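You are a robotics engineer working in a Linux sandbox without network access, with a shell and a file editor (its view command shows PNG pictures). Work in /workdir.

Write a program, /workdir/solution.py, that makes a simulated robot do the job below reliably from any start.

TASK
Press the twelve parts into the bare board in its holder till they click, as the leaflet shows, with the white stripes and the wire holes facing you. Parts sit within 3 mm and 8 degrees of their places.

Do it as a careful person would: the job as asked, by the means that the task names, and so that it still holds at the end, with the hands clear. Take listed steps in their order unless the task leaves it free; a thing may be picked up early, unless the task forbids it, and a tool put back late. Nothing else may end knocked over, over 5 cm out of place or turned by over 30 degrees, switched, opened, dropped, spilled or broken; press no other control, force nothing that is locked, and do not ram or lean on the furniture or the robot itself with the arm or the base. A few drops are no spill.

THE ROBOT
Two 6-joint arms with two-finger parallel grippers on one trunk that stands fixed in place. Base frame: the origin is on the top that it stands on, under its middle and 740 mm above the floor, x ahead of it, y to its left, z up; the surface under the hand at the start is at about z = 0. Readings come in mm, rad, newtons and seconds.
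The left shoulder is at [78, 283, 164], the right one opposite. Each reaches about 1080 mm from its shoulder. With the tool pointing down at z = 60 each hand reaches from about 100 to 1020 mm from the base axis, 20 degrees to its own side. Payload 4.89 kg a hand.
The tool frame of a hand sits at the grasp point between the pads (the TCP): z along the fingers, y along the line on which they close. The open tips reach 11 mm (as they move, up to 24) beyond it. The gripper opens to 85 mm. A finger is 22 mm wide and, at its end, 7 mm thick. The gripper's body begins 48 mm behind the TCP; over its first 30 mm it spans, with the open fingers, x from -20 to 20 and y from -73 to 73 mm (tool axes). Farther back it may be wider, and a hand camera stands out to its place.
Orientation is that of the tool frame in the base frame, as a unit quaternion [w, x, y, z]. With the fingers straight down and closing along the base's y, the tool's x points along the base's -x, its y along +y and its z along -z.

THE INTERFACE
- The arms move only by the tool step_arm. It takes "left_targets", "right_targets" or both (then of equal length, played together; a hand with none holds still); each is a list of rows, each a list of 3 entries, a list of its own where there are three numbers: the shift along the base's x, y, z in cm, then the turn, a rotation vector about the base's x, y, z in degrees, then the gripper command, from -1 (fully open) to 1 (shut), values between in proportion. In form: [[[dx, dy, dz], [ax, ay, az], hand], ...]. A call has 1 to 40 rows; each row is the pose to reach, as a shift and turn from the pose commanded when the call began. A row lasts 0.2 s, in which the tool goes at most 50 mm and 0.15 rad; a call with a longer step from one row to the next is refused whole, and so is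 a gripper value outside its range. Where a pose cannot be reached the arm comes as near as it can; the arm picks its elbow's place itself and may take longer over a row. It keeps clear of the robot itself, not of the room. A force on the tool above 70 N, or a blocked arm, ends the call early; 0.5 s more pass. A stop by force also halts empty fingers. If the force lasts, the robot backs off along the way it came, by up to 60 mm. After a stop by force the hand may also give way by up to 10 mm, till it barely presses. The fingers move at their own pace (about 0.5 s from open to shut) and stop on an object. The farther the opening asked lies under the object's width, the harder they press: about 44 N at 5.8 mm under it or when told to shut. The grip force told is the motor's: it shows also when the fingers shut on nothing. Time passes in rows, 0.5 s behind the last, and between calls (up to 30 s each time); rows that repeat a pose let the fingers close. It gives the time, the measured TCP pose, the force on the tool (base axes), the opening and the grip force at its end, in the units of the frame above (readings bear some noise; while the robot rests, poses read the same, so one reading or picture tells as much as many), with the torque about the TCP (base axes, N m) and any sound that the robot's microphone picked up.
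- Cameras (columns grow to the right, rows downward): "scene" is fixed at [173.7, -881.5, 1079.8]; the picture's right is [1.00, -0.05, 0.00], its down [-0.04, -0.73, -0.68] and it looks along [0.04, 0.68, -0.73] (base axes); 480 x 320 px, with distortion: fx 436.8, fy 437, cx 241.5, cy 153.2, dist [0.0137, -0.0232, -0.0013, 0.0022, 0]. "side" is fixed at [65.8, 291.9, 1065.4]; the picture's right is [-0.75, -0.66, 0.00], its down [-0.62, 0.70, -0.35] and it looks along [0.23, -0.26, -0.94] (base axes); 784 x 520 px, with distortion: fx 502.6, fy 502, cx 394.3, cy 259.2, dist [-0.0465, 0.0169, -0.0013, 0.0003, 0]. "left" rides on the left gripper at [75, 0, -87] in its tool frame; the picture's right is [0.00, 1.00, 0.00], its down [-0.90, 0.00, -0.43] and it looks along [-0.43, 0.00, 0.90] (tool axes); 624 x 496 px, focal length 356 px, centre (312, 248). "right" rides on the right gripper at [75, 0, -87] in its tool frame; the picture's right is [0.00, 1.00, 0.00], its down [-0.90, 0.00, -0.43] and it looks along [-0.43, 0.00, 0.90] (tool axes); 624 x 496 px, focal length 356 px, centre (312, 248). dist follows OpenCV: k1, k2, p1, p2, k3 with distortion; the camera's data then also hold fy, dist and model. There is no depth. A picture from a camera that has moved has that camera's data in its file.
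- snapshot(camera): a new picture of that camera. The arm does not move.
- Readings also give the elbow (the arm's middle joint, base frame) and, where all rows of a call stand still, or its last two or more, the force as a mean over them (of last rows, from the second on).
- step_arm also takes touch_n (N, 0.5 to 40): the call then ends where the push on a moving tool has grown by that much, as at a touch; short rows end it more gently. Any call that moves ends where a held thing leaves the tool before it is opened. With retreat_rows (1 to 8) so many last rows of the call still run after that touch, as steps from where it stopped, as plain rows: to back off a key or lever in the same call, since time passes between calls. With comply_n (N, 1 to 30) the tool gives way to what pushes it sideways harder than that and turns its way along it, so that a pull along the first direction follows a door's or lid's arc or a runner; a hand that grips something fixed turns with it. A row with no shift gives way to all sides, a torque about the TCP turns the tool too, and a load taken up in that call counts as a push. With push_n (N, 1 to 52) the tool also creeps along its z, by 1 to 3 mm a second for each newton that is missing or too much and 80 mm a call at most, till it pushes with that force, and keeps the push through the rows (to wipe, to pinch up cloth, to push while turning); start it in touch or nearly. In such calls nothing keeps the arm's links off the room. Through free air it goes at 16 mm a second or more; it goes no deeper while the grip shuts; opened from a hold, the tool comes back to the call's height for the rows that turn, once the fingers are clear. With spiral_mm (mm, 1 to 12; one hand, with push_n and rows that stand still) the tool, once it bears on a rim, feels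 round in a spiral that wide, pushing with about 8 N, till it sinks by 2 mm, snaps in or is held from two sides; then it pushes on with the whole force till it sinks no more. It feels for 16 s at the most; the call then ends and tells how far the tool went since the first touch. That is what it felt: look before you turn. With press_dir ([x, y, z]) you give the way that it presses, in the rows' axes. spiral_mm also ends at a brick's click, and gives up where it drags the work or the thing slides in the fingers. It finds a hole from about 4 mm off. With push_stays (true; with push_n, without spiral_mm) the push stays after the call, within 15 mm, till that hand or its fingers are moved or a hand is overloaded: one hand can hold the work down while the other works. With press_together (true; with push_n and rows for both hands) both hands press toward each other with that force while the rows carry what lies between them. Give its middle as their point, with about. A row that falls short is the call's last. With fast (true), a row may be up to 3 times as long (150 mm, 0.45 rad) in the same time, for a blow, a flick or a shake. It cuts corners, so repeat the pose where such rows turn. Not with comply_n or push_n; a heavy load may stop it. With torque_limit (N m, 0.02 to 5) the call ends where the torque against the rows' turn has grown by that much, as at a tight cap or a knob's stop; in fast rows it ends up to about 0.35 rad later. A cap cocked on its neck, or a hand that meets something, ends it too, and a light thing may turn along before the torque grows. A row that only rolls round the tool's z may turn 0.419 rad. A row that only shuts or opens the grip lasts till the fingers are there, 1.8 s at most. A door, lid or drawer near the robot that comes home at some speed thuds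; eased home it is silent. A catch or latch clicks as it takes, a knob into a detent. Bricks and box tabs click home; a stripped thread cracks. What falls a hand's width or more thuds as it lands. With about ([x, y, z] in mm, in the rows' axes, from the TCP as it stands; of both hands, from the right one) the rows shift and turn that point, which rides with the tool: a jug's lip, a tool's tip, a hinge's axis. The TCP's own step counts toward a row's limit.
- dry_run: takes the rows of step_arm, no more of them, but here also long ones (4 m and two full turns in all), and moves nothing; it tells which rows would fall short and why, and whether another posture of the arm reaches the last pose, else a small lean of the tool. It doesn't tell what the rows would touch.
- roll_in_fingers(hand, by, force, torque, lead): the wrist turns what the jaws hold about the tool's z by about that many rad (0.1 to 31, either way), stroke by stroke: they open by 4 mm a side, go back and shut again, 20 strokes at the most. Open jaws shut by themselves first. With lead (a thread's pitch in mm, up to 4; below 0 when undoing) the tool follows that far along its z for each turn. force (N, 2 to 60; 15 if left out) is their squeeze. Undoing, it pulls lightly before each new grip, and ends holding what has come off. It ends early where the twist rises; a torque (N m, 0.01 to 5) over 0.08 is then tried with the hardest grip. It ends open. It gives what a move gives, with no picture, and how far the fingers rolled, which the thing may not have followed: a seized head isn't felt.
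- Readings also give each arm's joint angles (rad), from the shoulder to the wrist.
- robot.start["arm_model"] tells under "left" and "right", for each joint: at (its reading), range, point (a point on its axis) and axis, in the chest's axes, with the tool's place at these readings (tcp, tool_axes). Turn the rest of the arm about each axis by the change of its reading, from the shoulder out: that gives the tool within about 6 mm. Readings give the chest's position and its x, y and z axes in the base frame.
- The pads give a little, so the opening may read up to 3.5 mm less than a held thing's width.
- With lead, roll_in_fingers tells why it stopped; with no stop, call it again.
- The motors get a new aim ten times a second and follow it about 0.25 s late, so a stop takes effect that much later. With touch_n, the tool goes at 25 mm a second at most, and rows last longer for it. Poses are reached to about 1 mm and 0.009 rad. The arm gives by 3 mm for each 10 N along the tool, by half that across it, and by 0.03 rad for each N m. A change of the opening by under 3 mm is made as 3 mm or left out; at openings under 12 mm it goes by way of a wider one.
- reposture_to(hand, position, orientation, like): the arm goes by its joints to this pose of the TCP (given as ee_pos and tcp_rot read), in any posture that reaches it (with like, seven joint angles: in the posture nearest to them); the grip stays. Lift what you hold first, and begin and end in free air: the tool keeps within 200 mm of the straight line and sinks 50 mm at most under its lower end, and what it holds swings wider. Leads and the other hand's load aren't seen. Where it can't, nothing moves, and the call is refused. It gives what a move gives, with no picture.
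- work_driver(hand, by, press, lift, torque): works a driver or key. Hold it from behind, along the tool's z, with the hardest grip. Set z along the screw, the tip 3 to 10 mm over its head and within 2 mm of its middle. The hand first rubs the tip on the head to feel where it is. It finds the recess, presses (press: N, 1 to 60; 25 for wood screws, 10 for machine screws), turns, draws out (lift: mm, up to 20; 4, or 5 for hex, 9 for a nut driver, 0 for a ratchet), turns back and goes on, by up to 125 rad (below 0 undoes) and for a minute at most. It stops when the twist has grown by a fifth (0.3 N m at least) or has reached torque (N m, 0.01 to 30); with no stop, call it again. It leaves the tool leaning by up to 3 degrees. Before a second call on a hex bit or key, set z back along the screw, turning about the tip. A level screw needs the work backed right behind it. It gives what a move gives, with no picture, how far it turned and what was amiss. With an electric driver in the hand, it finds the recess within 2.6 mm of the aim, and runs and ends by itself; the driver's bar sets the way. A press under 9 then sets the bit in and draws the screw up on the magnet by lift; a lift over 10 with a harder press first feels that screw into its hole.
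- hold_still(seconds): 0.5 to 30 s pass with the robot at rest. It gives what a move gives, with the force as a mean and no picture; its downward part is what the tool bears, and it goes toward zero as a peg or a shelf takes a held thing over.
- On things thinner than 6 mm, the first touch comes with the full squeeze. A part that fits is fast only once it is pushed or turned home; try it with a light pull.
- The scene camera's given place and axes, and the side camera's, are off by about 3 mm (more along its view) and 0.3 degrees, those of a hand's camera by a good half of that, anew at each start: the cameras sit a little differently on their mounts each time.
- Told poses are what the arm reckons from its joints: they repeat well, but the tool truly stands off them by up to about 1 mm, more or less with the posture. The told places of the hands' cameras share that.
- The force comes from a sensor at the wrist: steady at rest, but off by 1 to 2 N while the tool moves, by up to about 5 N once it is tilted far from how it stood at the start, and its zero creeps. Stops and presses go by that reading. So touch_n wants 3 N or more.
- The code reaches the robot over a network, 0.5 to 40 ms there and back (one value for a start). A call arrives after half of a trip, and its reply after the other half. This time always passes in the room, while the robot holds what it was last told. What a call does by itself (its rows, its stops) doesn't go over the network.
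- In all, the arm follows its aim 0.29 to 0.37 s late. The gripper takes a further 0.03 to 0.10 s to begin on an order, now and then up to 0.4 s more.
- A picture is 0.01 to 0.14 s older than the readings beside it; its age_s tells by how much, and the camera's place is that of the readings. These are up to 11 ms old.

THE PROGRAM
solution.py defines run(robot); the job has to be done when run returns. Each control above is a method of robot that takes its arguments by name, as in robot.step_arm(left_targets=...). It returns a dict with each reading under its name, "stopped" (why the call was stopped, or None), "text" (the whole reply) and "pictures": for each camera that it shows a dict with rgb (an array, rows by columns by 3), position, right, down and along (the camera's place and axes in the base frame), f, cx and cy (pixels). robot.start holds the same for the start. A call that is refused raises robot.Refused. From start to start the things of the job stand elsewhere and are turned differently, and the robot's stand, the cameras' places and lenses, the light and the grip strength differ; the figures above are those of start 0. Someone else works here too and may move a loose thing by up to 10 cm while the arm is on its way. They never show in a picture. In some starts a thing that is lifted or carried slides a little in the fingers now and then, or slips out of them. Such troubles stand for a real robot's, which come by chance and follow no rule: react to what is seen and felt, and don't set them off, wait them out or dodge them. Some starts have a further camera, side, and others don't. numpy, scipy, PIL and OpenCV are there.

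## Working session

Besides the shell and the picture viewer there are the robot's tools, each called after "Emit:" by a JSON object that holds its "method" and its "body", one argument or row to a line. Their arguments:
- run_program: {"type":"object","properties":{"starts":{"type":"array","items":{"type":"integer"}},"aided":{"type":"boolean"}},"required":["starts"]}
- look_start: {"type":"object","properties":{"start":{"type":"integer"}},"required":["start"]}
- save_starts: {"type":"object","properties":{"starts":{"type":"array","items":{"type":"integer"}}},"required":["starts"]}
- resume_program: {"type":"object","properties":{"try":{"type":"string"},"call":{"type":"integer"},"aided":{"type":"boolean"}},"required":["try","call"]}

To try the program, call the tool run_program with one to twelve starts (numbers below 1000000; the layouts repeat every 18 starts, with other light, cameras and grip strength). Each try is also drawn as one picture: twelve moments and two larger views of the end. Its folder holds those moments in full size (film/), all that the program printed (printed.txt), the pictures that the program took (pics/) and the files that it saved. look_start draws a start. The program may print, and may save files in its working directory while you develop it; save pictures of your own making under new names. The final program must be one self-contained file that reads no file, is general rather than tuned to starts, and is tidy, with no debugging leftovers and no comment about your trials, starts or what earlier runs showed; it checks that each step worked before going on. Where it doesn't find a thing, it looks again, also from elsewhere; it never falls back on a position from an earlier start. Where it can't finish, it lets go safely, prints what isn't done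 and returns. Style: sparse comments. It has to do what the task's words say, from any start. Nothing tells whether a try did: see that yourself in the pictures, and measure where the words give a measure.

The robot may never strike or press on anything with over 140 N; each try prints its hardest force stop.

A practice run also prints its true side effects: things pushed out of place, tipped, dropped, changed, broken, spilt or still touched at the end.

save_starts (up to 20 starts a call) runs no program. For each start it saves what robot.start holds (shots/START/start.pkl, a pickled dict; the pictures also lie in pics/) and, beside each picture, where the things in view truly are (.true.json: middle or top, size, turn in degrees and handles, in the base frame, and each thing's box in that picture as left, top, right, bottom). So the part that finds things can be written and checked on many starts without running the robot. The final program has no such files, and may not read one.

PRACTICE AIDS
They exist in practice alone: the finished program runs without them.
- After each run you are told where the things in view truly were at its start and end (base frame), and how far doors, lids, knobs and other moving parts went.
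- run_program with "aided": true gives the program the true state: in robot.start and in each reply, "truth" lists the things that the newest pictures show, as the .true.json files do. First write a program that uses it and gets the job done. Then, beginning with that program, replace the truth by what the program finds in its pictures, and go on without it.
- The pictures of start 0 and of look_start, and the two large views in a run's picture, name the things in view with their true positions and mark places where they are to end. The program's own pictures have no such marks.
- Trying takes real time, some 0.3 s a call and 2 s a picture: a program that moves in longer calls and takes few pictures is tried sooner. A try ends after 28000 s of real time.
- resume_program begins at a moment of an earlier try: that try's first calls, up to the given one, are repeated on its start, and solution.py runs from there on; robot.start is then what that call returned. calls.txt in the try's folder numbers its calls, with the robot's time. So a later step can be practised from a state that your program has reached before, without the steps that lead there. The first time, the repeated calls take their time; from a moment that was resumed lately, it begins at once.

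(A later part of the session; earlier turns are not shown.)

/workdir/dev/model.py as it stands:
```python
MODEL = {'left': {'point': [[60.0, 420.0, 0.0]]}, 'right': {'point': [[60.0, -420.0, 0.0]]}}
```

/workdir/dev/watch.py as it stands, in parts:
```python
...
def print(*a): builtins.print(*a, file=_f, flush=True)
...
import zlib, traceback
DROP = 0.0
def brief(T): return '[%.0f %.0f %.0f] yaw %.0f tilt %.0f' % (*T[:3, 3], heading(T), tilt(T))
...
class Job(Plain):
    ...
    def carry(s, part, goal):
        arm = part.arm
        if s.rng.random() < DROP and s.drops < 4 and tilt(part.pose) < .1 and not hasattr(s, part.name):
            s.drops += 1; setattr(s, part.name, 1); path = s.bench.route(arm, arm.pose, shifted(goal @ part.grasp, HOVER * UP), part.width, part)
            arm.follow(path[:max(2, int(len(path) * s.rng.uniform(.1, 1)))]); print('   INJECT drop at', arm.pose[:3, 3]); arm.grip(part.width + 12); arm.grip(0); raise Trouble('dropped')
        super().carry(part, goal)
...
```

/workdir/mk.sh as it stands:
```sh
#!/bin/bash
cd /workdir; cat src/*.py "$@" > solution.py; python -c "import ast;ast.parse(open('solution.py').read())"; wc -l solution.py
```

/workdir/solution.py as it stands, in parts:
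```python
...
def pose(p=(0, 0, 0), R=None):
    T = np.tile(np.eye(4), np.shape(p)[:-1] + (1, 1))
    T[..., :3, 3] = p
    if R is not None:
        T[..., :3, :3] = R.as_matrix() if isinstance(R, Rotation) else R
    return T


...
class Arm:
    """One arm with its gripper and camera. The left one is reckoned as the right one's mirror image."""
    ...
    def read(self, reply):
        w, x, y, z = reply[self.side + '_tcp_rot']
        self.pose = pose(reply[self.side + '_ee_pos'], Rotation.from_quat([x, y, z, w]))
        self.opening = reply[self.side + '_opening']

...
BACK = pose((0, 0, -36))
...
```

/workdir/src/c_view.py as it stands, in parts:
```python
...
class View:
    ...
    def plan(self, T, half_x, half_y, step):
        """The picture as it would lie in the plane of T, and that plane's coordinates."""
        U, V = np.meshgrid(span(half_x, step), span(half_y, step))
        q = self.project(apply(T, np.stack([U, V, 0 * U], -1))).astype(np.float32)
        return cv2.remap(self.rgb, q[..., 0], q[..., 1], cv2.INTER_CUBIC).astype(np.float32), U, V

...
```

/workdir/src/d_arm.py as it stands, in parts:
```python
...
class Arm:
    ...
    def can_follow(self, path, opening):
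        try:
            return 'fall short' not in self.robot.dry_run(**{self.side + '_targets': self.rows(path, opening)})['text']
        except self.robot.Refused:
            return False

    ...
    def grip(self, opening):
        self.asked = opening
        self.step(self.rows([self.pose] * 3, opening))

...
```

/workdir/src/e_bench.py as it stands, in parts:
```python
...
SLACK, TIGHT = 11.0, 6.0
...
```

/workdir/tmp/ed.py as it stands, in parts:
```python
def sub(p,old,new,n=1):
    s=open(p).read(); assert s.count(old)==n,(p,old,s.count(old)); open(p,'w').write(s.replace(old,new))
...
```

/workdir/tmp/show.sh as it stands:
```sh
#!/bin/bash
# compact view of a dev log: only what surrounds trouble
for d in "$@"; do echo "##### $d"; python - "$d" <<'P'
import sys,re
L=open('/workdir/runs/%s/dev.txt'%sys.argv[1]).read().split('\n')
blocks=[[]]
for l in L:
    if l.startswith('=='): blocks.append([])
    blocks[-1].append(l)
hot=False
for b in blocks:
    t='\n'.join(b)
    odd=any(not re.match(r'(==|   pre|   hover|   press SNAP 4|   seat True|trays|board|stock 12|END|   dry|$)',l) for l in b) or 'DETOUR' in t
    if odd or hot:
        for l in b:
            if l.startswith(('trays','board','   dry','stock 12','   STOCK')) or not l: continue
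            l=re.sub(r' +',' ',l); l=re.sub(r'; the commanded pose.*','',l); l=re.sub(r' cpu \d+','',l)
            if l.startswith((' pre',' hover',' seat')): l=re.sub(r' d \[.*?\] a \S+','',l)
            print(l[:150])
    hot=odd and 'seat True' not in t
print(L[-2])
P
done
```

```bash
cd /workdir && cat > tmp/q.py <<'E'
exec(open('/workdir/dev/load.py').read())
class R: start=pickle.load(open('shots/3/start.pkl','rb'))
arms=[Arm(R,s) for s in('left','right')]
D=pickle.load(open('runs/010_start23/log.pkl','rb'))
for l in D['log']:
    if 228<=l['n']<=245:
        r=l['read']; w,x,y,z=r['right_tcp_rot']; T=pose(r['right_ee_pos'],Rotation.from_quat([x,y,z,w]))
        print(l['n'],l['tag'],T[:3,3],T[:3,2],T[:3,0],r['right_joint angles'], (T@inv(BACK))[:3,3])
E
python tmp/q.py; sed -n 222,246p runs/010_start23/calls.txt; grep -n "relay" runs/010_start23/dev.txt | head; grep -n "def workable" -A14 runs/010_start23/solution.py; grep -n "def can_follow" -A8 runs/010_start23/solution.py; sed -n 1,400p runs/021_start59/printed.txt | sed -n 5,8p
```

```text
231 pre [ 179.7 -330.8   74.7] [-0.14 -0.48 -0.87] [-0.24 -0.83  0.5 ] [0.38, -0.483, 0.0, 2.658, 1.831, 1.976, -0.836] [ 174.61 -348.11   43.55]
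237 hover [259.1   7.5  79.2] [ 0.   -0.5  -0.87] [ 0.   -0.87  0.5 ] [0.991, 0.379, 0.0, 1.81, 1.742, 1.85, -0.522] [259.25 -10.41  47.97]
242 after [257.7   7.3 106.7] [ 0.   -0.51 -0.86] [ 0.01 -0.86  0.51] [0.997, 0.349, 0.0, 1.768, 1.655, 1.855, -0.513] [257.82 -11.11  75.77]
222 430.8 s step_arm
223 432.3 s step_arm
224 434.2 s step_arm
225 434.2 s snapshot
226 434.4 s dry_run
227 439.1 s step_arm
228 439.2 s dry_run
229 439.2 s dry_run
230 443.3 s step_arm
231 443.3 s snapshot
232 446.0 s step_arm
233 447.5 s step_arm
234 449.2 s step_arm
235 449.2 s dry_run
236 454.7 s step_arm
237 454.7 s snapshot
238 456.4 s step_arm
239 460.9 s step_arm
240 462.4 s step_arm
241 464.3 s step_arm
242 464.3 s snapshot
243 464.5 s dry_run
244 469.6 s step_arm
245 469.6 s dry_run
246 469.6 s dry_run
36:== blue relay left w 16 lean 0 cost 1.8 call 211 t 404
40:== blue relay right w 16 lean 30 cost 17.1 call 228 t 439
621:    def workable(self, part, plan):
622-        arm, take = plan.arm, part.pose @ plan.grasp
623-        part.grasp, part.width = plan.grasp, plan.width
624-        self.take_turn(arm)
625-        there = self.bench.route(arm, arm.pose, take @ BACK, plan.width + SLACK)
626-        on = self.bench.route(arm, shifted(take, 8 * UP), shifted(plan.goal @ plan.grasp, HOVER * UP), plan.width, part)
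627-        return there and on and arm.can_follow([*there[::len(there) // 12 + 1], take @ BACK, take,
628-                                                *on[::len(on) // 24 + 1], plan.goal @ plan.grasp], plan.width + SLACK)
629-
630-    def pick(self, part, plan):
631-        arm = plan.arm
632-        self.travel(arm, part.pose @ plan.grasp @ BACK, plan.width + SLACK)
633-        self.confirm(part, arm)
634-        take = part.pose @ plan.grasp
635-        arm.follow([take @ BACK] + line(take @ BACK, take, 12), touch_n=9)
339:    def can_follow(self, path, opening):
340-        try:
341-            return 'fall short' not in self.robot.dry_run(**{self.side + '_targets': self.rows(path, opening)})['text']
342-        except self.robot.Refused:
343-            return False
344-
345-    def step(self, rows, **options):
346-        reply = self.robot.step_arm(**{self.side + '_targets': rows}, **options)
347-        self.read(reply)
17.0 16.1 lean 30 [-0.24 -0.83  0.5 ] [ 175. -348.   43.] True False
     back 10 10 ok
     take 10 11 right hand would fall short: row 11 (row 11: the arm would meet the robot's body; short by 20.0 mm and 0.0 rad; no clear posture reaches the last pose from here; it does with the tool turned by [-0.262, 0.401, -0.192] rad about the base axes)
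     up10 10 12 right hand would fall short: row 11, 12 (row 11: the arm would meet the robot's body; short by 20.0 mm and 0.0 rad; no clear posture reaches the last pose from here; it does with the tool turned by [-0.262, 0.401, -0.192] rad about the base axes)
```

```bash
cd /workdir && sed -i 's/^    print(arms\[1\].pose, robot.start.*$/    arms[1].grip(27); print(arms[1].opening)/; s/for nm, path in (.*$/for nm, path in (("take", head + [take]), ("up", head + [take] + [shifted(take, z * UP) for z in range(10, 120, 10)])):/; s/t\[:330\]/t[:130]/' dev/probe.py && ./mk.sh dev/aid.py dev/model.py dev/probe.py
```

```text
1453 solution.py
```

Emit:
{"method": "resume_program", "body": {
  "try": "020_start59",
  "call": 454
}}

```text
start 59: the program ran to its end; ended at 929 s after 29 calls; force stops 0; side effects: none; picture: runs/022_start59/film.png
truly, at the start (base frame, mm): black capacitor middle [355.0, 395.0, 31.0], turned -75.0 degrees; black capacitor middle [245.0, -378.0, 31.0], turned 164.0 degrees; yellow transformer middle [389.0, 264.0, 27.0], turned 15.0 degrees; heat sink middle [283.0, -248.0, 28.0], turned -106.0 degrees; copper choke middle [315.0, 244.0, 26.0], turned -75.0 degrees; red film capacitor middle [211.0, -226.0, 19.0], turned -16.0 degrees; brown capacitor middle [298.0, 310.0, 23.0], turned 15.0 degrees; brown capacitor middle [264.0, -313.0, 23.0], turned -106.0 degrees; blue relay middle [372.0, 329.0, 21.0], turned -75.0 degrees; blue relay middle [172.0, -357.0, 21.0], turned -106.0 degrees; orange terminal block middle [281.0, 376.0, 20.0], turned -75.0 degrees; grey terminal block middle [191.0, -292.0, 20.0], turned -106.0 degrees; leaflet middle [599.0, -3.0, 133.0], turned -89.0 degrees; left parts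 tray middle [335.0, 320.0, 6.0], turned -75.0 degrees
truly, at the end (base frame, mm): black capacitor middle [358.0, 110.0, 50.0], turned -90.0 degrees; black capacitor middle [358.0, 64.0, 50.0], turned -91.0 degrees; yellow transformer middle [356.0, 12.0, 46.0], turned -90.0 degrees; heat sink middle [362.0, -55.0, 47.0], turned -90.0 degrees; copper choke middle [306.0, 104.0, 45.0], turned -90.0 degrees; red film capacitor middle [306.0, 50.0, 38.0], turned -90.0 degrees; brown capacitor middle [310.0, -60.0, 42.0], turned -90.0 degrees; brown capacitor middle [310.0, -16.0, 42.0], turned -90.0 degrees; blue relay middle [258.0, 50.0, 40.0], turned -90.0 degrees; blue relay middle [172.0, -357.0, 21.0], turned -106.0 degrees; orange terminal block middle [281.0, 376.0, 20.0], turned -75.0 degrees; grey terminal block middle [191.0, -292.0, 20.0], turned -106.0 degrees; left parts tray middle [335.0, 320.0, 6.0], turned -75.0 degrees; right parts tray middle [228.0, -302.0, 6.0], turned -106.0 degrees
27.6
17.0 16.1 lean 30 [-0.24 -0.83  0.5 ] [ 175. -348.   43.] True False
     take 10 11 ok
     up 10 22 ok
17.0 16.1 lean 30 [ 0.24  0.83 -0.5 ] [ 175. -348.   43.] True False
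     take 12 13 ok
     up 12 24 ok
18.5 16.1 lean 40 [-0.21 -0.74  0.64] [ 176. -345.   41.] True True
     take 10 11 ok
     up 10 22 ok
18.5 16.1 lean 40 [ 0.21  0.74 -0.64] [ 176. -345.   41.] True True
     take 12 13 ok
     up 12 24 ok
18.7 16.1 lean 30 [-0.24 -0.83  0.5 ] [ 175. -348.   43.] True False
     take 10 11 ok
     up 10 22 ok
18.8 16.1 lean 30 [ 0.24  0.83 -0.5 ] [ 175. -348.   43.] True False
     take 12 13 ok
     up 12 24 ok
19.8 16.1 lean 40 [-0.21 -0.74  0.64] [ 176. -345.   41.] True True
     take 10 11 ok
     up 10 22 ok
20.3 16.1 lean 40 [ 0.21  0.74 -0.64] [ 176. -345.   41.] True True
     take 12 13 ok
     up 12 24 ok
24.8 29.0 lean 40 [ 0.74 -0.21 -0.64] [ 184. -360.   41.] True True
     take 12 13 ok
     up 12 24 right hand would fall short: row 20, 21, 22, 23, 24 (row 20: the arm would meet the robot's body; short by 6.0 mm and 0.0 rad; no 
26.1 16.1 lean 50 [-0.18 -0.62  0.77] [ 176. -343.   39.] True True
     take 10 11 ok
     up 10 22 ok
26.1 16.1 lean 50 [ 0.18  0.62 -0.77] [ 176. -343.   39.] True True
     take 13 14 ok
     up 13 25 ok
27.7 29.0 lean 40 [ 0.74 -0.21 -0.64] [ 184. -360.   41.] True True
     take 12 13 ok
     up 12 24 right hand would fall short: row 20, 21, 22, 23, 24 (row 20: the arm would meet the robot's body; short by 6.0 mm and 0.0 rad; no 
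31.8 29.0 lean 50 [-0.62  0.18  0.77] [ 186. -361.   39.] True True
     take 9 10 ok
     up 9 21 right hand would fall short: row 17, 18, 19, 20, 21 (row 17: the arm would meet the robot's body; short by 4.0 mm and 0.0 rad; no 
42.0 16.1 lean 60 [-0.14 -0.48  0.87] [ 178. -338.   38.] True True
     take 11 12 ok
     up 11 23 ok
```

```bash
cd /workdir && cat runs/022_start59/printed.txt
```

```text
27.6
17.0 16.1 lean 30 [-0.24 -0.83  0.5 ] [ 175. -348.   43.] True False
     take 10 11 ok
     up 10 22 ok
17.0 16.1 lean 30 [ 0.24  0.83 -0.5 ] [ 175. -348.   43.] True False
     take 12 13 ok
     up 12 24 ok
18.5 16.1 lean 40 [-0.21 -0.74  0.64] [ 176. -345.   41.] True True
     take 10 11 ok
     up 10 22 ok
18.5 16.1 lean 40 [ 0.21  0.74 -0.64] [ 176. -345.   41.] True True
     take 12 13 ok
     up 12 24 ok
18.7 16.1 lean 30 [-0.24 -0.83  0.5 ] [ 175. -348.   43.] True False
     take 10 11 ok
     up 10 22 ok
18.8 16.1 lean 30 [ 0.24  0.83 -0.5 ] [ 175. -348.   43.] True False
     take 12 13 ok
     up 12 24 ok
19.8 16.1 lean 40 [-0.21 -0.74  0.64] [ 176. -345.   41.] True True
     take 10 11 ok
     up 10 22 ok
20.3 16.1 lean 40 [ 0.21  0.74 -0.64] [ 176. -345.   41.] True True
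     take 12 13 ok
     up 12 24 ok
24.8 29.0 lean 40 [ 0.74 -0.21 -0.64] [ 184. -360.   41.] True True
     take 12 13 ok
     up 12 24 right hand would fall short: row 20, 21, 22, 23, 24 (row 20: the arm would meet the robot's body; short by 6.0 mm and 0.0 rad; no 
26.1 16.1 lean 50 [-0.18 -0.62  0.77] [ 176. -343.   39.] True True
     take 10 11 ok
     up 10 22 ok
26.1 16.1 lean 50 [ 0.18  0.62 -0.77] [ 176. -343.   39.] True True
     take 13 14 ok
     up 13 25 ok
27.7 29.0 lean 40 [ 0.74 -0.21 -0.64] [ 184. -360.   41.] True True
     take 12 13 ok
     up 12 24 right hand would fall short: row 20, 21, 22, 23, 24 (row 20: the arm would meet the robot's body; short by 6.0 mm and 0.0 rad; no 
31.8 29.0 lean 50 [-0.62  0.18  0.77] [ 186. -361.   39.] True True
     take 9 10 ok
     up 9 21 right hand would fall short: row 17, 18, 19, 20, 21 (row 17: the arm would meet the robot's body; short by 4.0 mm and 0.0 rad; no 
42.0 16.1 lean 60 [-0.14 -0.48  0.87] [ 178. -338.   38.] True True
     take 11 12 ok
     up 11 23 ok
```

```bash
cd /workdir && grep "^==" runs/020_start48/dev.txt | cut -c1-90 | awk '{print}' | grep -v "lean 0>0\|lean 10>10"; cat tmp/ed.py; python - <<'E'
exec(open('/workdir/tmp/ed.py').read())
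sub(F,"""        return there and on and arm.can_follow([*there[::len(there) // 12 + 1], take @ BACK, take,
                                                *on[::len(on) // 24 + 1], put], plan.width + SLACK)
""","""        if not (there and on):
            return False
        path, opening = [*there[::len(there) // 12 + 1], take @ BACK, take, *on[::len(on) // 24 + 1], put], plan.width + SLACK
        if arm.opening > opening + 5 and not arm.can_follow(path, opening):
            arm.grip(opening)  # a dry run reckons with the fingers as they stand
        return arm.can_follow(path, opening)
""",1)
E
./mk.sh dev/aid.py dev/watch.py
```

```text
== black capacitor left w 27+11 lean 20>20 cost 4.9  call 85 t 166 cpu 2
== brown capacitor left w 18+11 lean 20>20 cost 5.9  call 216 t 445 cpu 1
== blue relay right w 16+11 lean 40>40 cost 19.9  call 250 t 515 cpu 0
== orange terminal block left w 14+11 lean 40>40 cost 20.3  call 268 t 550 cpu 0
== grey terminal block right w 14+11 lean 20>20 cost 6.2  call 286 t 586 cpu 0
def sub(p,old,new,n=1):
    s=open(p).read(); assert s.count(old)==n,(p,old,s.count(old)); open(p,'w').write(s.replace(old,new))
def between(p,a,b,new):
    s=open(p).read(); i=s.index(a); j=s.index(b,i) if b else len(s); open(p,'w').write(s[:i]+new+s[j:])
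A,B,C,D,E,F=['/workdir/src/'+n for n in 'a_geo.py b_parts.py c_view.py d_arm.py e_bench.py f_job.py'.split()]
W='/workdir/dev/watch.py'
1535 solution.py
```

Emit:
{"method": "run_program", "body": {
  "starts": [59,57,58,61,62,64,67,68,69,71],
  "aided": true
}}

```text
start 59: the program ran to its end; ended at 583 s after 306 calls; force stops 0; side effects: none; picture: runs/023_start59/film.png
truly, at the start (base frame, mm): black capacitor middle [355.0, 395.0, 31.0], turned -75.0 degrees; black capacitor middle [245.0, -378.0, 31.0], turned 164.0 degrees; yellow transformer middle [389.0, 264.0, 27.0], turned 15.0 degrees; heat sink middle [283.0, -248.0, 28.0], turned -106.0 degrees; copper choke middle [315.0, 244.0, 26.0], turned -75.0 degrees; red film capacitor middle [211.0, -226.0, 19.0], turned -16.0 degrees; brown capacitor middle [298.0, 310.0, 23.0], turned 15.0 degrees; brown capacitor middle [264.0, -313.0, 23.0], turned -106.0 degrees; blue relay middle [372.0, 329.0, 21.0], turned -75.0 degrees; blue relay middle [172.0, -357.0, 21.0], turned -106.0 degrees; orange terminal block middle [281.0, 376.0, 20.0], turned -75.0 degrees; grey terminal block middle [191.0, -292.0, 20.0], turned -106.0 degrees; leaflet middle [599.0, -3.0, 133.0], turned -89.0 degrees; left parts tray middle [335.0, 320.0, 6.0], turned -75.0 degrees
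truly, at the end (base frame, mm): black capacitor middle [358.0, 110.0, 50.0], turned -90.0 degrees; black capacitor middle [358.0, 64.0, 50.0], turned -90.0 degrees; yellow transformer middle [356.0, 12.0, 46.0], turned -91.0 degrees; heat sink middle [362.0, -55.0, 47.0], turned -90.0 degrees; copper choke middle [306.0, 104.0, 45.0], turned -90.0 degrees; red film capacitor middle [306.0, 50.0, 38.0], turned -89.0 degrees; brown capacitor middle [310.0, -60.0, 42.0], turned -91.0 degrees; brown capacitor middle [310.0, -16.0, 42.0], turned -90.0 degrees; blue relay middle [258.0, 50.0, 40.0], turned -90.0 degrees; blue relay middle [258.0, -2.0, 40.0], turned -91.0 degrees; orange terminal block middle [254.0, 104.0, 39.0], turned -90.0 degrees; grey terminal block middle [254.0, -60.0, 39.0], turned -90.0 degrees; left parts tray middle [335.0, 320.0, 6.0], turned -75.0 degrees; right parts tray middle [228.0, -302.0, 6.0], turned -106.0 degrees

start 57: the program ran to its end; ended at 591 s after 304 calls; force stops 0; side effects: none; picture: runs/023_start57/film.png
truly, at the start (base frame, mm): black capacitor middle [320.0, 428.0, 31.0], turned -73.0 degrees; black capacitor middle [333.0, -336.0, 31.0], turned -155.0 degrees; yellow transformer middle [359.0, 298.0, 27.0], turned 17.0 degrees; heat sink middle [275.0, -213.0, 28.0], turned -65.0 degrees; copper choke middle [286.0, 276.0, 26.0], turned -73.0 degrees; red film capacitor middle [207.0, -245.0, 19.0], turned 25.0 degrees; brown capacitor middle [266.0, 341.0, 23.0], turned 17.0 degrees; brown capacitor middle [304.0, -274.0, 23.0], turned -65.0 degrees; blue relay middle [339.0, 363.0, 21.0], turned -73.0 degrees; blue relay middle [264.0, -368.0, 21.0], turned -65.0 degrees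; orange terminal block middle [247.0, 407.0, 20.0], turned -73.0 degrees; grey terminal block middle [235.0, -307.0, 20.0], turned -65.0 degrees; leaflet middle [554.0, 8.0, 133.0], turned -83.0 degrees; left parts tray middle [303.0, 352.0, 6.0], turned -73.0 degrees
truly, at the end (base frame, mm): black capacitor middle [358.0, 64.0, 50.0], turned -90.0 degrees; black capacitor middle [358.0, 110.0, 50.0], turned -90.0 degrees; yellow transformer middle [356.0, 12.0, 46.0], turned -90.0 degrees; heat sink middle [362.0, -55.0, 47.0], turned -90.0 degrees; copper choke middle [306.0, 104.0, 45.0], turned -89.0 degrees; red film capacitor middle [306.0, 50.0, 38.0], turned -90.0 degrees; brown capacitor middle [310.0, -60.0, 42.0], turned -89.0 degrees; brown capacitor middle [310.0, -16.0, 42.0], turned -90.0 degrees; blue relay middle [258.0, 50.0, 40.0], turned -90.0 degrees; blue relay middle [258.0, -2.0, 40.0], turned -90.0 degrees; orange terminal block middle [254.0, 104.0, 39.0], turned -90.0 degrees; grey terminal block middle [254.0, -60.0, 39.0], turned -90.0 degrees; left parts tray middle [303.0, 352.0, 6.0], turned -73.0 degrees; right parts tray middle [270.0, -291.0, 6.0], turned -65.0 degrees

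start 58: the program ran to its end; ended at 714 s after 378 calls; force stops 0; side effects: none; picture: runs/023_start58/film.png
truly, at the start (base frame, mm): black capacitor middle [362.0, 409.0, 31.0], turned -104.0 degrees; black capacitor middle [340.0, -367.0, 31.0], turned -158.0 degrees; yellow transformer middle [330.0, 277.0, 27.0], turned -14.0 degrees; heat sink middle [289.0, -241.0, 28.0], turned -68.0 degrees; copper choke middle [256.0, 296.0, 26.0], turned -104.0 degrees; red film capacitor middle [219.0, -270.0, 19.0], turned 22.0 degrees; brown capacitor middle [272.0, 362.0, 23.0], turned -14.0 degrees; brown capacitor middle [315.0, -304.0, 23.0], turned -68.0 degrees; blue relay middle [346.0, 343.0, 21.0], turned -104.0 degrees; blue relay middle [270.0, -396.0, 21.0], turned -68.0 degrees; orange terminal block middle [289.0, 428.0, 20.0], turned -104.0 degrees; grey terminal block middle [244.0, -333.0, 20.0], turned -68.0 degrees; leaflet middle [560.0, 71.0, 133.0], turned -97.0 degrees; left parts tray middle [309.0, 352.0, 6.0], turned -104.0 degrees; right parts tray middle [280.0, -318.0, 6.0], turned -68.0 degrees
truly, at the end (base frame, mm): black capacitor middle [358.0, 110.0, 50.0], turned -90.0 degrees; black capacitor middle [358.0, 64.0, 50.0], turned -90.0 degrees; yellow transformer middle [356.0, 12.0, 46.0], turned -90.0 degrees; heat sink middle [362.0, -55.0, 47.0], turned -90.0 degrees; copper choke middle [306.0, 104.0, 45.0], turned -90.0 degrees; red film capacitor middle [306.0, 50.0, 38.0], turned -90.0 degrees; brown capacitor middle [310.0, -60.0, 42.0], turned -90.0 degrees; brown capacitor middle [310.0, -16.0, 42.0], turned -89.0 degrees; blue relay middle [258.0, 50.0, 40.0], turned -90.0 degrees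; blue relay middle [258.0, -2.0, 40.0], turned -91.0 degrees; orange terminal block middle [254.0, 104.0, 39.0], turned -90.0 degrees; grey terminal block middle [254.0, -60.0, 39.0], turned -90.0 degrees; left parts tray middle [309.0, 352.0, 6.0], turned -104.0 degrees; right parts tray middle [280.0, -318.0, 6.0], turned -68.0 degrees

start 61: the program ran to its end; ended at 589 s after 305 calls; force stops 0; side effects: none; picture: runs/023_start61/film.png
truly, at the start (base frame, mm): black capacitor middle [359.0, 483.0, 31.0], turned -85.0 degrees; black capacitor middle [287.0, -247.0, 31.0], turned -150.0 degrees; yellow transformer middle [370.0, 348.0, 27.0], turned 5.0 degrees; heat sink middle [219.0, -129.0, 28.0], turned -60.0 degrees; copper choke middle [294.0, 342.0, 26.0], turned -85.0 degrees; red film capacitor middle [153.0, -167.0, 19.0], turned 30.0 degrees; brown capacitor middle [288.0, 409.0, 23.0], turned 5.0 degrees; brown capacitor middle [253.0, -188.0, 23.0], turned -60.0 degrees; blue relay middle [364.0, 415.0, 21.0], turned -85.0 degrees; blue relay middle [221.0, -285.0, 21.0], turned -60.0 degrees; orange terminal block middle [283.0, 477.0, 20.0], turned -85.0 degrees; grey terminal block middle [187.0, -226.0, 20.0], turned -60.0 degrees; leaflet middle [555.0, 84.0, 133.0], turned -95.0 degrees; left parts tray middle [326.0, 412.0, 6.0], turned -85.0 degrees; right parts tray middle [220.0, -207.0, 6.0], turned -60.0 degrees
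truly, at the end (base frame, mm): black capacitor middle [358.0, 210.0, 50.0], turned -90.0 degrees; black capacitor middle [358.0, 164.0, 50.0], turned -90.0 degrees; yellow transformer middle [356.0, 112.0, 46.0], turned -90.0 degrees; heat sink middle [362.0, 45.0, 47.0], turned -90.0 degrees; copper choke middle [306.0, 204.0, 45.0], turned -90.0 degrees; red film capacitor middle [306.0, 150.0, 38.0], turned 90.0 degrees; brown capacitor middle [310.0, 40.0, 42.0], turned -91.0 degrees; brown capacitor middle [310.0, 84.0, 42.0], turned -91.0 degrees; blue relay middle [258.0, 150.0, 40.0], turned -90.0 degrees; blue relay middle [258.0, 98.0, 40.0], turned -90.0 degrees; orange terminal block middle [254.0, 204.0, 39.0], turned -90.0 degrees; grey terminal block middle [254.0, 40.0, 39.0], turned -90.0 degrees; left parts tray middle [326.0, 412.0, 6.0], turned -85.0 degrees; right parts tray middle [220.0, -207.0, 6.0], turned -60.0 degrees

start 62: the program ran to its end; ended at 557 s after 296 calls; force stops 0; side effects: none; picture: runs/023_start62/film.png
truly, at the start (base frame, mm): black capacitor middle [309.0, 402.0, 31.0], turned -65.0 degrees; black capacitor middle [376.0, -338.0, 31.0], turned -168.0 degrees; yellow transformer middle [366.0, 278.0, 27.0], turned 25.0 degrees; heat sink middle [348.0, -205.0, 28.0], turned -78.0 degrees; copper choke middle [297.0, 247.0, 26.0], turned -65.0 degrees; red film capacitor middle [274.0, -221.0, 19.0], turned 12.0 degrees; brown capacitor middle [269.0, 308.0, 23.0], turned 25.0 degrees; brown capacitor middle [362.0, -272.0, 23.0], turned -78.0 degrees; blue relay middle [338.0, 340.0, 21.0], turned -65.0 degrees; blue relay middle [302.0, -354.0, 21.0], turned -78.0 degrees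; orange terminal block middle [240.0, 370.0, 20.0], turned -65.0 degrees; grey terminal block middle [288.0, -287.0, 20.0], turned -78.0 degrees; leaflet middle [577.0, 1.0, 133.0], turned -91.0 degrees; right parts tray middle [325.0, -280.0, 6.0], turned -78.0 degrees; left parts tray middle [303.0, 324.0, 6.0], turned -65.0 degrees
truly, at the end (base frame, mm): black capacitor middle [358.0, 64.0, 50.0], turned -90.0 degrees; black capacitor middle [358.0, 110.0, 50.0], turned -90.0 degrees; yellow transformer middle [356.0, 12.0, 46.0], turned -90.0 degrees; heat sink middle [362.0, -55.0, 47.0], turned -90.0 degrees; copper choke middle [306.0, 104.0, 45.0], turned -90.0 degrees; red film capacitor middle [306.0, 50.0, 38.0], turned 90.0 degrees; brown capacitor middle [310.0, -16.0, 42.0], turned -90.0 degrees; blue relay middle [258.0, 50.0, 40.0], turned -90.0 degrees; blue relay middle [258.0, -2.0, 40.0], turned -90.0 degrees; orange terminal block middle [254.0, 104.0, 39.0], turned -90.0 degrees; grey terminal block middle [254.0, -60.0, 39.0], turned -90.0 degrees; left parts tray middle [303.0, 324.0, 6.0], turned -65.0 degrees; right parts tray middle [325.0, -280.0, 6.0], turned -78.0 degrees

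start 64: the program ran to its end; ended at 585 s after 305 calls; force stops 0; side effects: none; picture: runs/023_start64/film.png
truly, at the start (base frame, mm): black capacitor middle [402.0, 517.0, 31.0], turned -99.0 degrees; black capacitor middle [227.0, -261.0, 31.0], turned -170.0 degrees; yellow transformer middle [381.0, 382.0, 27.0], turned -9.0 degrees; heat sink middle [203.0, -128.0, 28.0], turned -80.0 degrees; copper choke middle [306.0, 394.0, 26.0], turned -99.0 degrees; red film capacitor middle [128.0, -141.0, 19.0], turned 10.0 degrees; brown capacitor middle [316.0, 461.0, 23.0], turned -9.0 degrees; brown capacitor middle [215.0, -195.0, 23.0], turned -80.0 degrees; blue relay middle [392.0, 450.0, 21.0], turned -99.0 degrees; blue relay middle [153.0, -275.0, 21.0], turned -80.0 degrees; orange terminal block middle [327.0, 528.0, 20.0], turned -99.0 degrees; grey terminal block middle [141.0, -208.0, 20.0], turned -80.0 degrees; leaflet middle [570.0, 50.0, 133.0], turned -94.0 degrees; left parts tray middle [354.0, 455.0, 6.0], turned -99.0 degrees
truly, at the end (base frame, mm): black capacitor middle [358.0, 210.0, 50.0], turned -90.0 degrees; black capacitor middle [358.0, 164.0, 50.0], turned -90.0 degrees; yellow transformer middle [356.0, 112.0, 46.0], turned -90.0 degrees; heat sink middle [362.0, 45.0, 47.0], turned -90.0 degrees; copper choke middle [306.0, 204.0, 45.0], turned -90.0 degrees; red film capacitor middle [306.0, 150.0, 38.0], turned 90.0 degrees; brown capacitor middle [310.0, 40.0, 42.0], turned -90.0 degrees; brown capacitor middle [310.0, 84.0, 42.0], turned -91.0 degrees; blue relay middle [258.0, 150.0, 40.0], turned 90.0 degrees; blue relay middle [258.0, 98.0, 40.0], turned -90.0 degrees; orange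 terminal block middle [254.0, 204.0, 39.0], turned -90.0 degrees; grey terminal block middle [254.0, 40.0, 39.0], turned -90.0 degrees; left parts tray middle [354.0, 455.0, 6.0], turned -99.0 degrees

start 67: the program ran to its end; ended at 577 s after 301 calls; force stops 0; side effects: none; picture: runs/023_start67/film.png
truly, at the start (base frame, mm): black capacitor middle [355.0, 487.0, 31.0], turned -85.0 degrees; black capacitor middle [192.0, -279.0, 31.0], turned 151.0 degrees; yellow transformer middle [366.0, 351.0, 27.0], turned 5.0 degrees; heat sink middle [259.0, -161.0, 28.0], turned -119.0 degrees; copper choke middle [291.0, 345.0, 26.0], turned -85.0 degrees; red film capacitor middle [193.0, -124.0, 19.0], turned -29.0 degrees; brown capacitor middle [285.0, 413.0, 23.0], turned 5.0 degrees; brown capacitor middle [226.0, -220.0, 23.0], turned -119.0 degrees; blue relay middle [361.0, 419.0, 21.0], turned -85.0 degrees; blue relay middle [126.0, -242.0, 21.0], turned -119.0 degrees; orange terminal block middle [280.0, 480.0, 20.0], turned -85.0 degrees; grey terminal block middle [159.0, -183.0, 20.0], turned -119.0 degrees; leaflet middle [602.0, 108.0, 133.0], turned -88.0 degrees; left parts tray middle [323.0, 416.0, 6.0], turned -85.0 degrees; right parts tray middle [193.0, -201.0, 6.0], turned -119.0 degrees
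truly, at the end (base frame, mm): black capacitor middle [358.0, 210.0, 50.0], turned -90.0 degrees; black capacitor middle [358.0, 164.0, 50.0], turned -89.0 degrees; yellow transformer middle [356.0, 112.0, 46.0], turned -90.0 degrees; heat sink middle [362.0, 45.0, 47.0], turned -89.0 degrees; copper choke middle [306.0, 204.0, 45.0], turned -90.0 degrees; red film capacitor middle [306.0, 150.0, 38.0], turned -90.0 degrees; brown capacitor middle [310.0, 40.0, 42.0], turned -91.0 degrees; brown capacitor middle [310.0, 84.0, 42.0], turned -91.0 degrees; blue relay middle [258.0, 150.0, 40.0], turned -89.0 degrees; blue relay middle [258.0, 98.0, 40.0], turned -90.0 degrees; orange terminal block middle [254.0, 204.0, 39.0], turned -90.0 degrees; grey terminal block middle [254.0, 40.0, 39.0], turned -90.0 degrees; left parts tray middle [323.0, 416.0, 6.0], turned -85.0 degrees; right parts tray middle [193.0, -201.0, 6.0], turned -119.0 degrees

start 68: the program ran to its end; ended at 577 s after 309 calls; force stops 0; side effects: none; picture: runs/023_start68/film.png
truly, at the start (base frame, mm): black capacitor middle [395.0, 529.0, 31.0], turned -89.0 degrees; black capacitor middle [283.0, -263.0, 31.0], turned 157.0 degrees; yellow transformer middle [397.0, 393.0, 27.0], turned 1.0 degrees; heat sink middle [335.0, -137.0, 28.0], turned -113.0 degrees; copper choke middle [321.0, 392.0, 26.0], turned -89.0 degrees; red film capacitor middle [265.0, -108.0, 19.0], turned -23.0 degrees; brown capacitor middle [320.0, 460.0, 23.0], turned 1.0 degrees; brown capacitor middle [309.0, -200.0, 23.0], turned -113.0 degrees; blue relay middle [396.0, 461.0, 21.0], turned -89.0 degrees; blue relay middle [213.0, -233.0, 21.0], turned -113.0 degrees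; orange terminal block middle [319.0, 528.0, 20.0], turned -89.0 degrees; grey terminal block middle [239.0, -171.0, 20.0], turned -113.0 degrees; left parts tray middle [358.0, 460.0, 6.0], turned -89.0 degrees; leaflet middle [582.0, 244.0, 133.0], turned -84.0 degrees
truly, at the end (base frame, mm): black capacitor middle [358.0, 210.0, 50.0], turned -90.0 degrees; black capacitor middle [358.0, 164.0, 50.0], turned -89.0 degrees; yellow transformer middle [356.0, 112.0, 46.0], turned -90.0 degrees; heat sink middle [362.0, 45.0, 47.0], turned -90.0 degrees; copper choke middle [306.0, 204.0, 45.0], turned -90.0 degrees; red film capacitor middle [306.0, 150.0, 38.0], turned 90.0 degrees; brown capacitor middle [310.0, 40.0, 42.0], turned -90.0 degrees; brown capacitor middle [310.0, 84.0, 42.0], turned -91.0 degrees; blue relay middle [258.0, 150.0, 40.0], turned 90.0 degrees; blue relay middle [258.0, 98.0, 40.0], turned -90.0 degrees; orange terminal block middle [254.0, 204.0, 39.0], turned -90.0 degrees; grey terminal block middle [254.0, 40.0, 39.0], turned -90.0 degrees; left parts tray middle [358.0, 460.0, 6.0], turned -89.0 degrees; leaflet middle [582.0, 244.0, 133.0], turned -84.0 degrees; right parts tray middle [274.0, -185.0, 6.0], turned -113.0 degrees

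start 69: the program ran to its end; ended at 582 s after 303 calls; force stops 0; side effects: none; picture: runs/023_start69/film.png
truly, at the start (base frame, mm): black capacitor middle [305.0, 421.0, 31.0], turned -95.0 degrees; black capacitor middle [360.0, -387.0, 31.0], turned 176.0 degrees; yellow transformer middle [294.0, 286.0, 27.0], turned -5.0 degrees; heat sink middle [370.0, -251.0, 28.0], turned -94.0 degrees; copper choke middle [218.0, 292.0, 26.0], turned -95.0 degrees; red film capacitor middle [294.0, -245.0, 19.0], turned -4.0 degrees; brown capacitor middle [223.0, 360.0, 23.0], turned -5.0 degrees; brown capacitor middle [365.0, -319.0, 23.0], turned -94.0 degrees; blue relay middle [299.0, 354.0, 21.0], turned -95.0 degrees; blue relay middle [284.0, -381.0, 21.0], turned -94.0 degrees; orange terminal block middle [229.0, 428.0, 20.0], turned -95.0 degrees; grey terminal block middle [289.0, -313.0, 20.0], turned -94.0 degrees; leaflet middle [577.0, -57.0, 133.0], turned -81.0 degrees; right parts tray middle [327.0, -316.0, 6.0], turned -94.0 degrees
truly, at the end (base frame, mm): black capacitor middle [358.0, 110.0, 50.0], turned -89.0 degrees; black capacitor middle [358.0, 64.0, 50.0], turned -91.0 degrees; yellow transformer middle [356.0, 12.0, 46.0], turned -90.0 degrees; heat sink middle [362.0, -55.0, 47.0], turned -90.0 degrees; copper choke middle [306.0, 104.0, 45.0], turned -90.0 degrees; red film capacitor middle [306.0, 50.0, 38.0], turned 90.0 degrees; brown capacitor middle [310.0, -60.0, 42.0], turned -89.0 degrees; brown capacitor middle [310.0, -16.0, 42.0], turned -90.0 degrees; blue relay middle [258.0, 50.0, 40.0], turned -90.0 degrees; blue relay middle [258.0, -2.0, 40.0], turned -90.0 degrees; orange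 terminal block middle [254.0, 104.0, 39.0], turned -90.0 degrees; grey terminal block middle [254.0, -60.0, 39.0], turned -91.0 degrees; right parts tray middle [327.0, -316.0, 6.0], turned -94.0 degrees; left parts tray middle [261.0, 357.0, 6.0], turned -95.0 degrees

start 71: the program ran to its end; ended at 587 s after 303 calls; force stops 0; side effects: none; picture: runs/023_start71/film.png
truly, at the start (base frame, mm): black capacitor middle [319.0, 491.0, 31.0], turned -76.0 degrees; black capacitor middle [183.0, -269.0, 31.0], turned 164.0 degrees; yellow transformer middle [352.0, 359.0, 27.0], turned 14.0 degrees; heat sink middle [219.0, -138.0, 28.0], turned -106.0 degrees; copper choke middle [278.0, 341.0, 26.0], turned -76.0 degrees; red film capacitor middle [146.0, -117.0, 19.0], turned -16.0 degrees; brown capacitor middle [261.0, 407.0, 23.0], turned 14.0 degrees; brown capacitor middle [201.0, -203.0, 23.0], turned -106.0 degrees; blue relay middle [335.0, 425.0, 21.0], turned -76.0 degrees; blue relay middle [109.0, -248.0, 21.0], turned -106.0 degrees; orange terminal block middle [245.0, 473.0, 20.0], turned -76.0 degrees; grey terminal block middle [128.0, -183.0, 20.0], turned -106.0 degrees; leaflet middle [567.0, 144.0, 133.0], turned -94.0 degrees; right parts tray middle [164.0, -193.0, 6.0], turned -106.0 degrees
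truly, at the end (base frame, mm): black capacitor middle [358.0, 210.0, 50.0], turned -90.0 degrees; black capacitor middle [358.0, 164.0, 50.0], turned -90.0 degrees; yellow transformer middle [356.0, 112.0, 46.0], turned -90.0 degrees; heat sink middle [362.0, 45.0, 47.0], turned -90.0 degrees; copper choke middle [306.0, 204.0, 45.0], turned -89.0 degrees; red film capacitor middle [306.0, 150.0, 38.0], turned -90.0 degrees; brown capacitor middle [310.0, 40.0, 42.0], turned -89.0 degrees; brown capacitor middle [310.0, 84.0, 42.0], turned -90.0 degrees; blue relay middle [258.0, 150.0, 40.0], turned -90.0 degrees; blue relay middle [258.0, 98.0, 40.0], turned -90.0 degrees; orange terminal block middle [254.0, 204.0, 39.0], turned -89.0 degrees; grey terminal block middle [254.0, 40.0, 39.0], turned -89.0 degrees; left parts tray middle [298.0, 416.0, 6.0], turned -76.0 degrees; leaflet middle [567.0, 144.0, 133.0], turned -94.0 degrees
```

```bash
cd /workdir && tmp/show.sh 023_start59 023_start57 023_start58 023_start61 023_start62 023_start64 023_start67 023_start68 023_start69 023_start71; grep -A4 "== brown" runs/023_start62/dev.txt | cut -c1-140
```

```text
##### 023_start59
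END 582.7 cpu 35.023682776
##### 023_start57
END 591.0 cpu 34.354969346
##### 023_start58
== copper choke left w 15+11 lean 20>20 cost 5.1 call 159 t 293
 pre s 0.11 err [32.9 -8. -2. ] yaw -1.5 tilt -0.0 open 26.2
the copper choke is not where it was
 exam True 0.51 v7 [291 289 8] yaw 74 tilt 0 err [-1. -0.1 1.1] yaw -0.2 tilt 0.0 call 232
== copper choke left w 15+11 lean 0>0 cost 1.7 call 234 t 424
 pre s 0.55 err [-1.1 0.5 1.1] yaw 0.7 tilt 0.0 open 16.0
 hover s 0.52 err [-1.4 1.1 -0. ] yaw -0.2 tilt -0.4
 press SNAP 4 [-0.3 -0.6 -0.4]
 seat True s 0.48 err [-1.6 0.1 -0. ] yaw 0.0 tilt 0.0
END 714.0 cpu 58.276006532
##### 023_start61
END 588.8 cpu 34.711508971
##### 023_start62
END 557.4 cpu 34.565475998
##### 023_start64
END 584.9 cpu 33.721700714
##### 023_start67
END 577.2 cpu 33.852687114
##### 023_start68
END 576.7 cpu 34.309196982
##### 023_start69
END 582.1 cpu 34.761805384
##### 023_start71
END 586.6 cpu 33.048360657
== brown capacitor right w 18+11 lean 0>0 cost 1.8  call 190 t 356 cpu 2
   pre s 0.58 d [0.3 0.1 0. ] a 0.3 err [-1.3  0.   0.3] yaw 0.1 tilt 0.0 open 18.0
   hover s 0.44 d [ 0.2 -1.1 -0.2] a 0.1 err [-0.6  0.2 -0.4] yaw 0.0 tilt -0.4
   press SNAP 4 [ 0.8 -0.4  0.4]
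   seat True s 0.50 d [ 0.3 -0.3 -0. ] a 0.6 err [-0.5 -0.   0.3] yaw 0.1 tilt -0.0
== brown capacitor left w 18+11 lean 10>10 cost 2.9  call 208 t 396 cpu 1
   pre s 0.58 d [0.4 0.1 0. ] a 0.4 err [-0.6  1.1  0.3] yaw 0.3 tilt -0.0 open 17.7
   hover s 0.47 d [ 0.7 -0.4  1.4] a 0.0 err [1.4 1.4 1.7] yaw 1.0 tilt -0.3
   press SNAP 4 [-1.2 -0.2 -1.1]
   seat True s 0.48 d [-0.6 -0.2  0. ] a 1.1 err [0.1 1.  0.3] yaw 0.0 tilt 0.0
```

View /workdir/runs/023_start62/film.png

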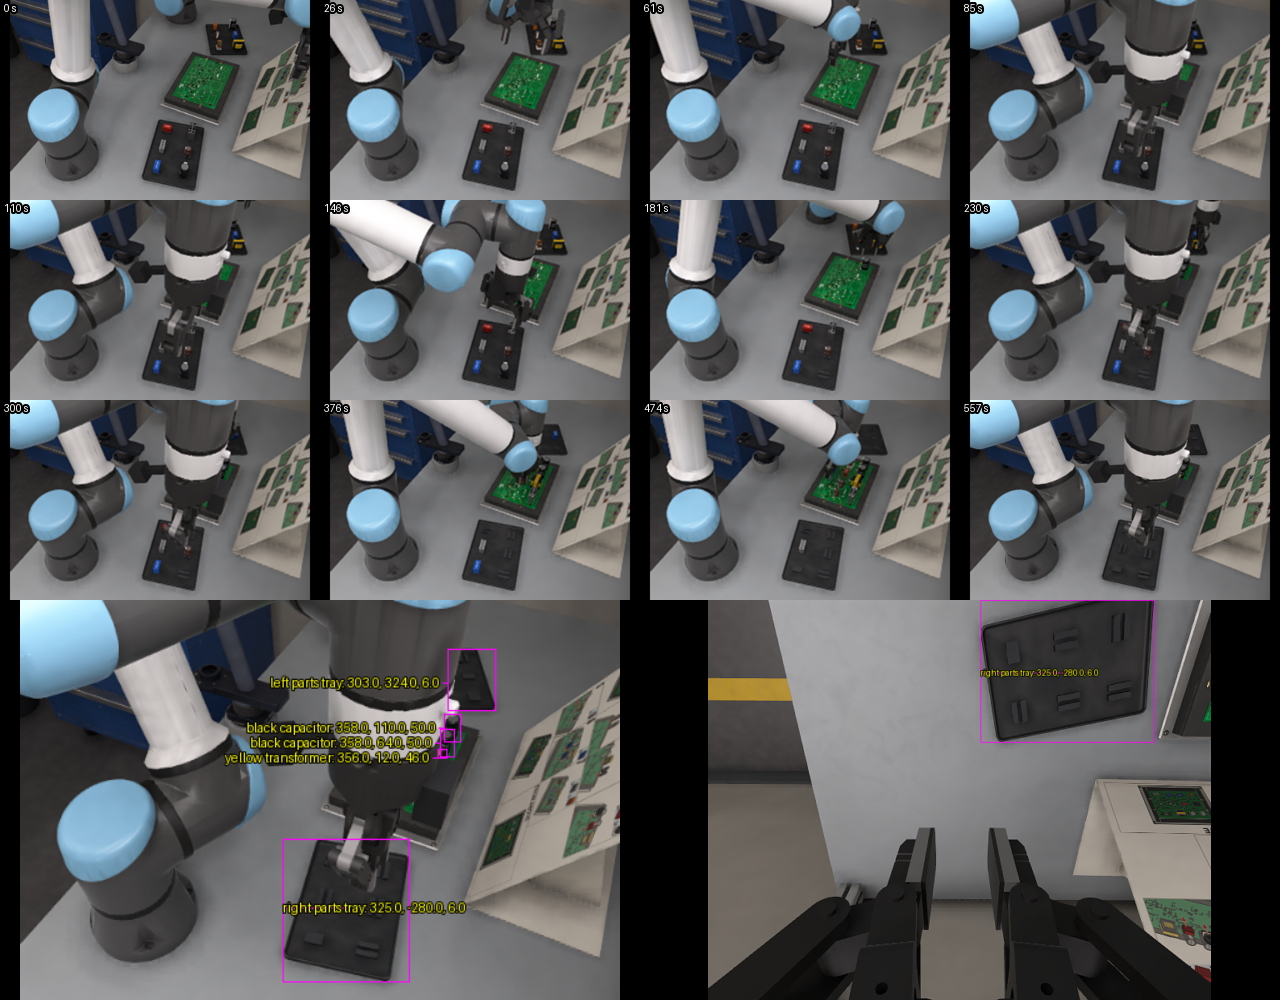

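```bash
cd /workdir && python - <<'E'
exec(open('/workdir/tmp/ed.py').read())
sub(W,"DROP = 0.0","DROP = 0.6")
sub(W,"and not hasattr(s, part.name):","and not hasattr(s, part.name) and part.name.split()[0] in ('heat', 'copper', 'orange', 'grey', 'yellow', 'red'):")
E
./mk.sh dev/aid.py dev/watch.py
```

```text
1535 solution.py
```

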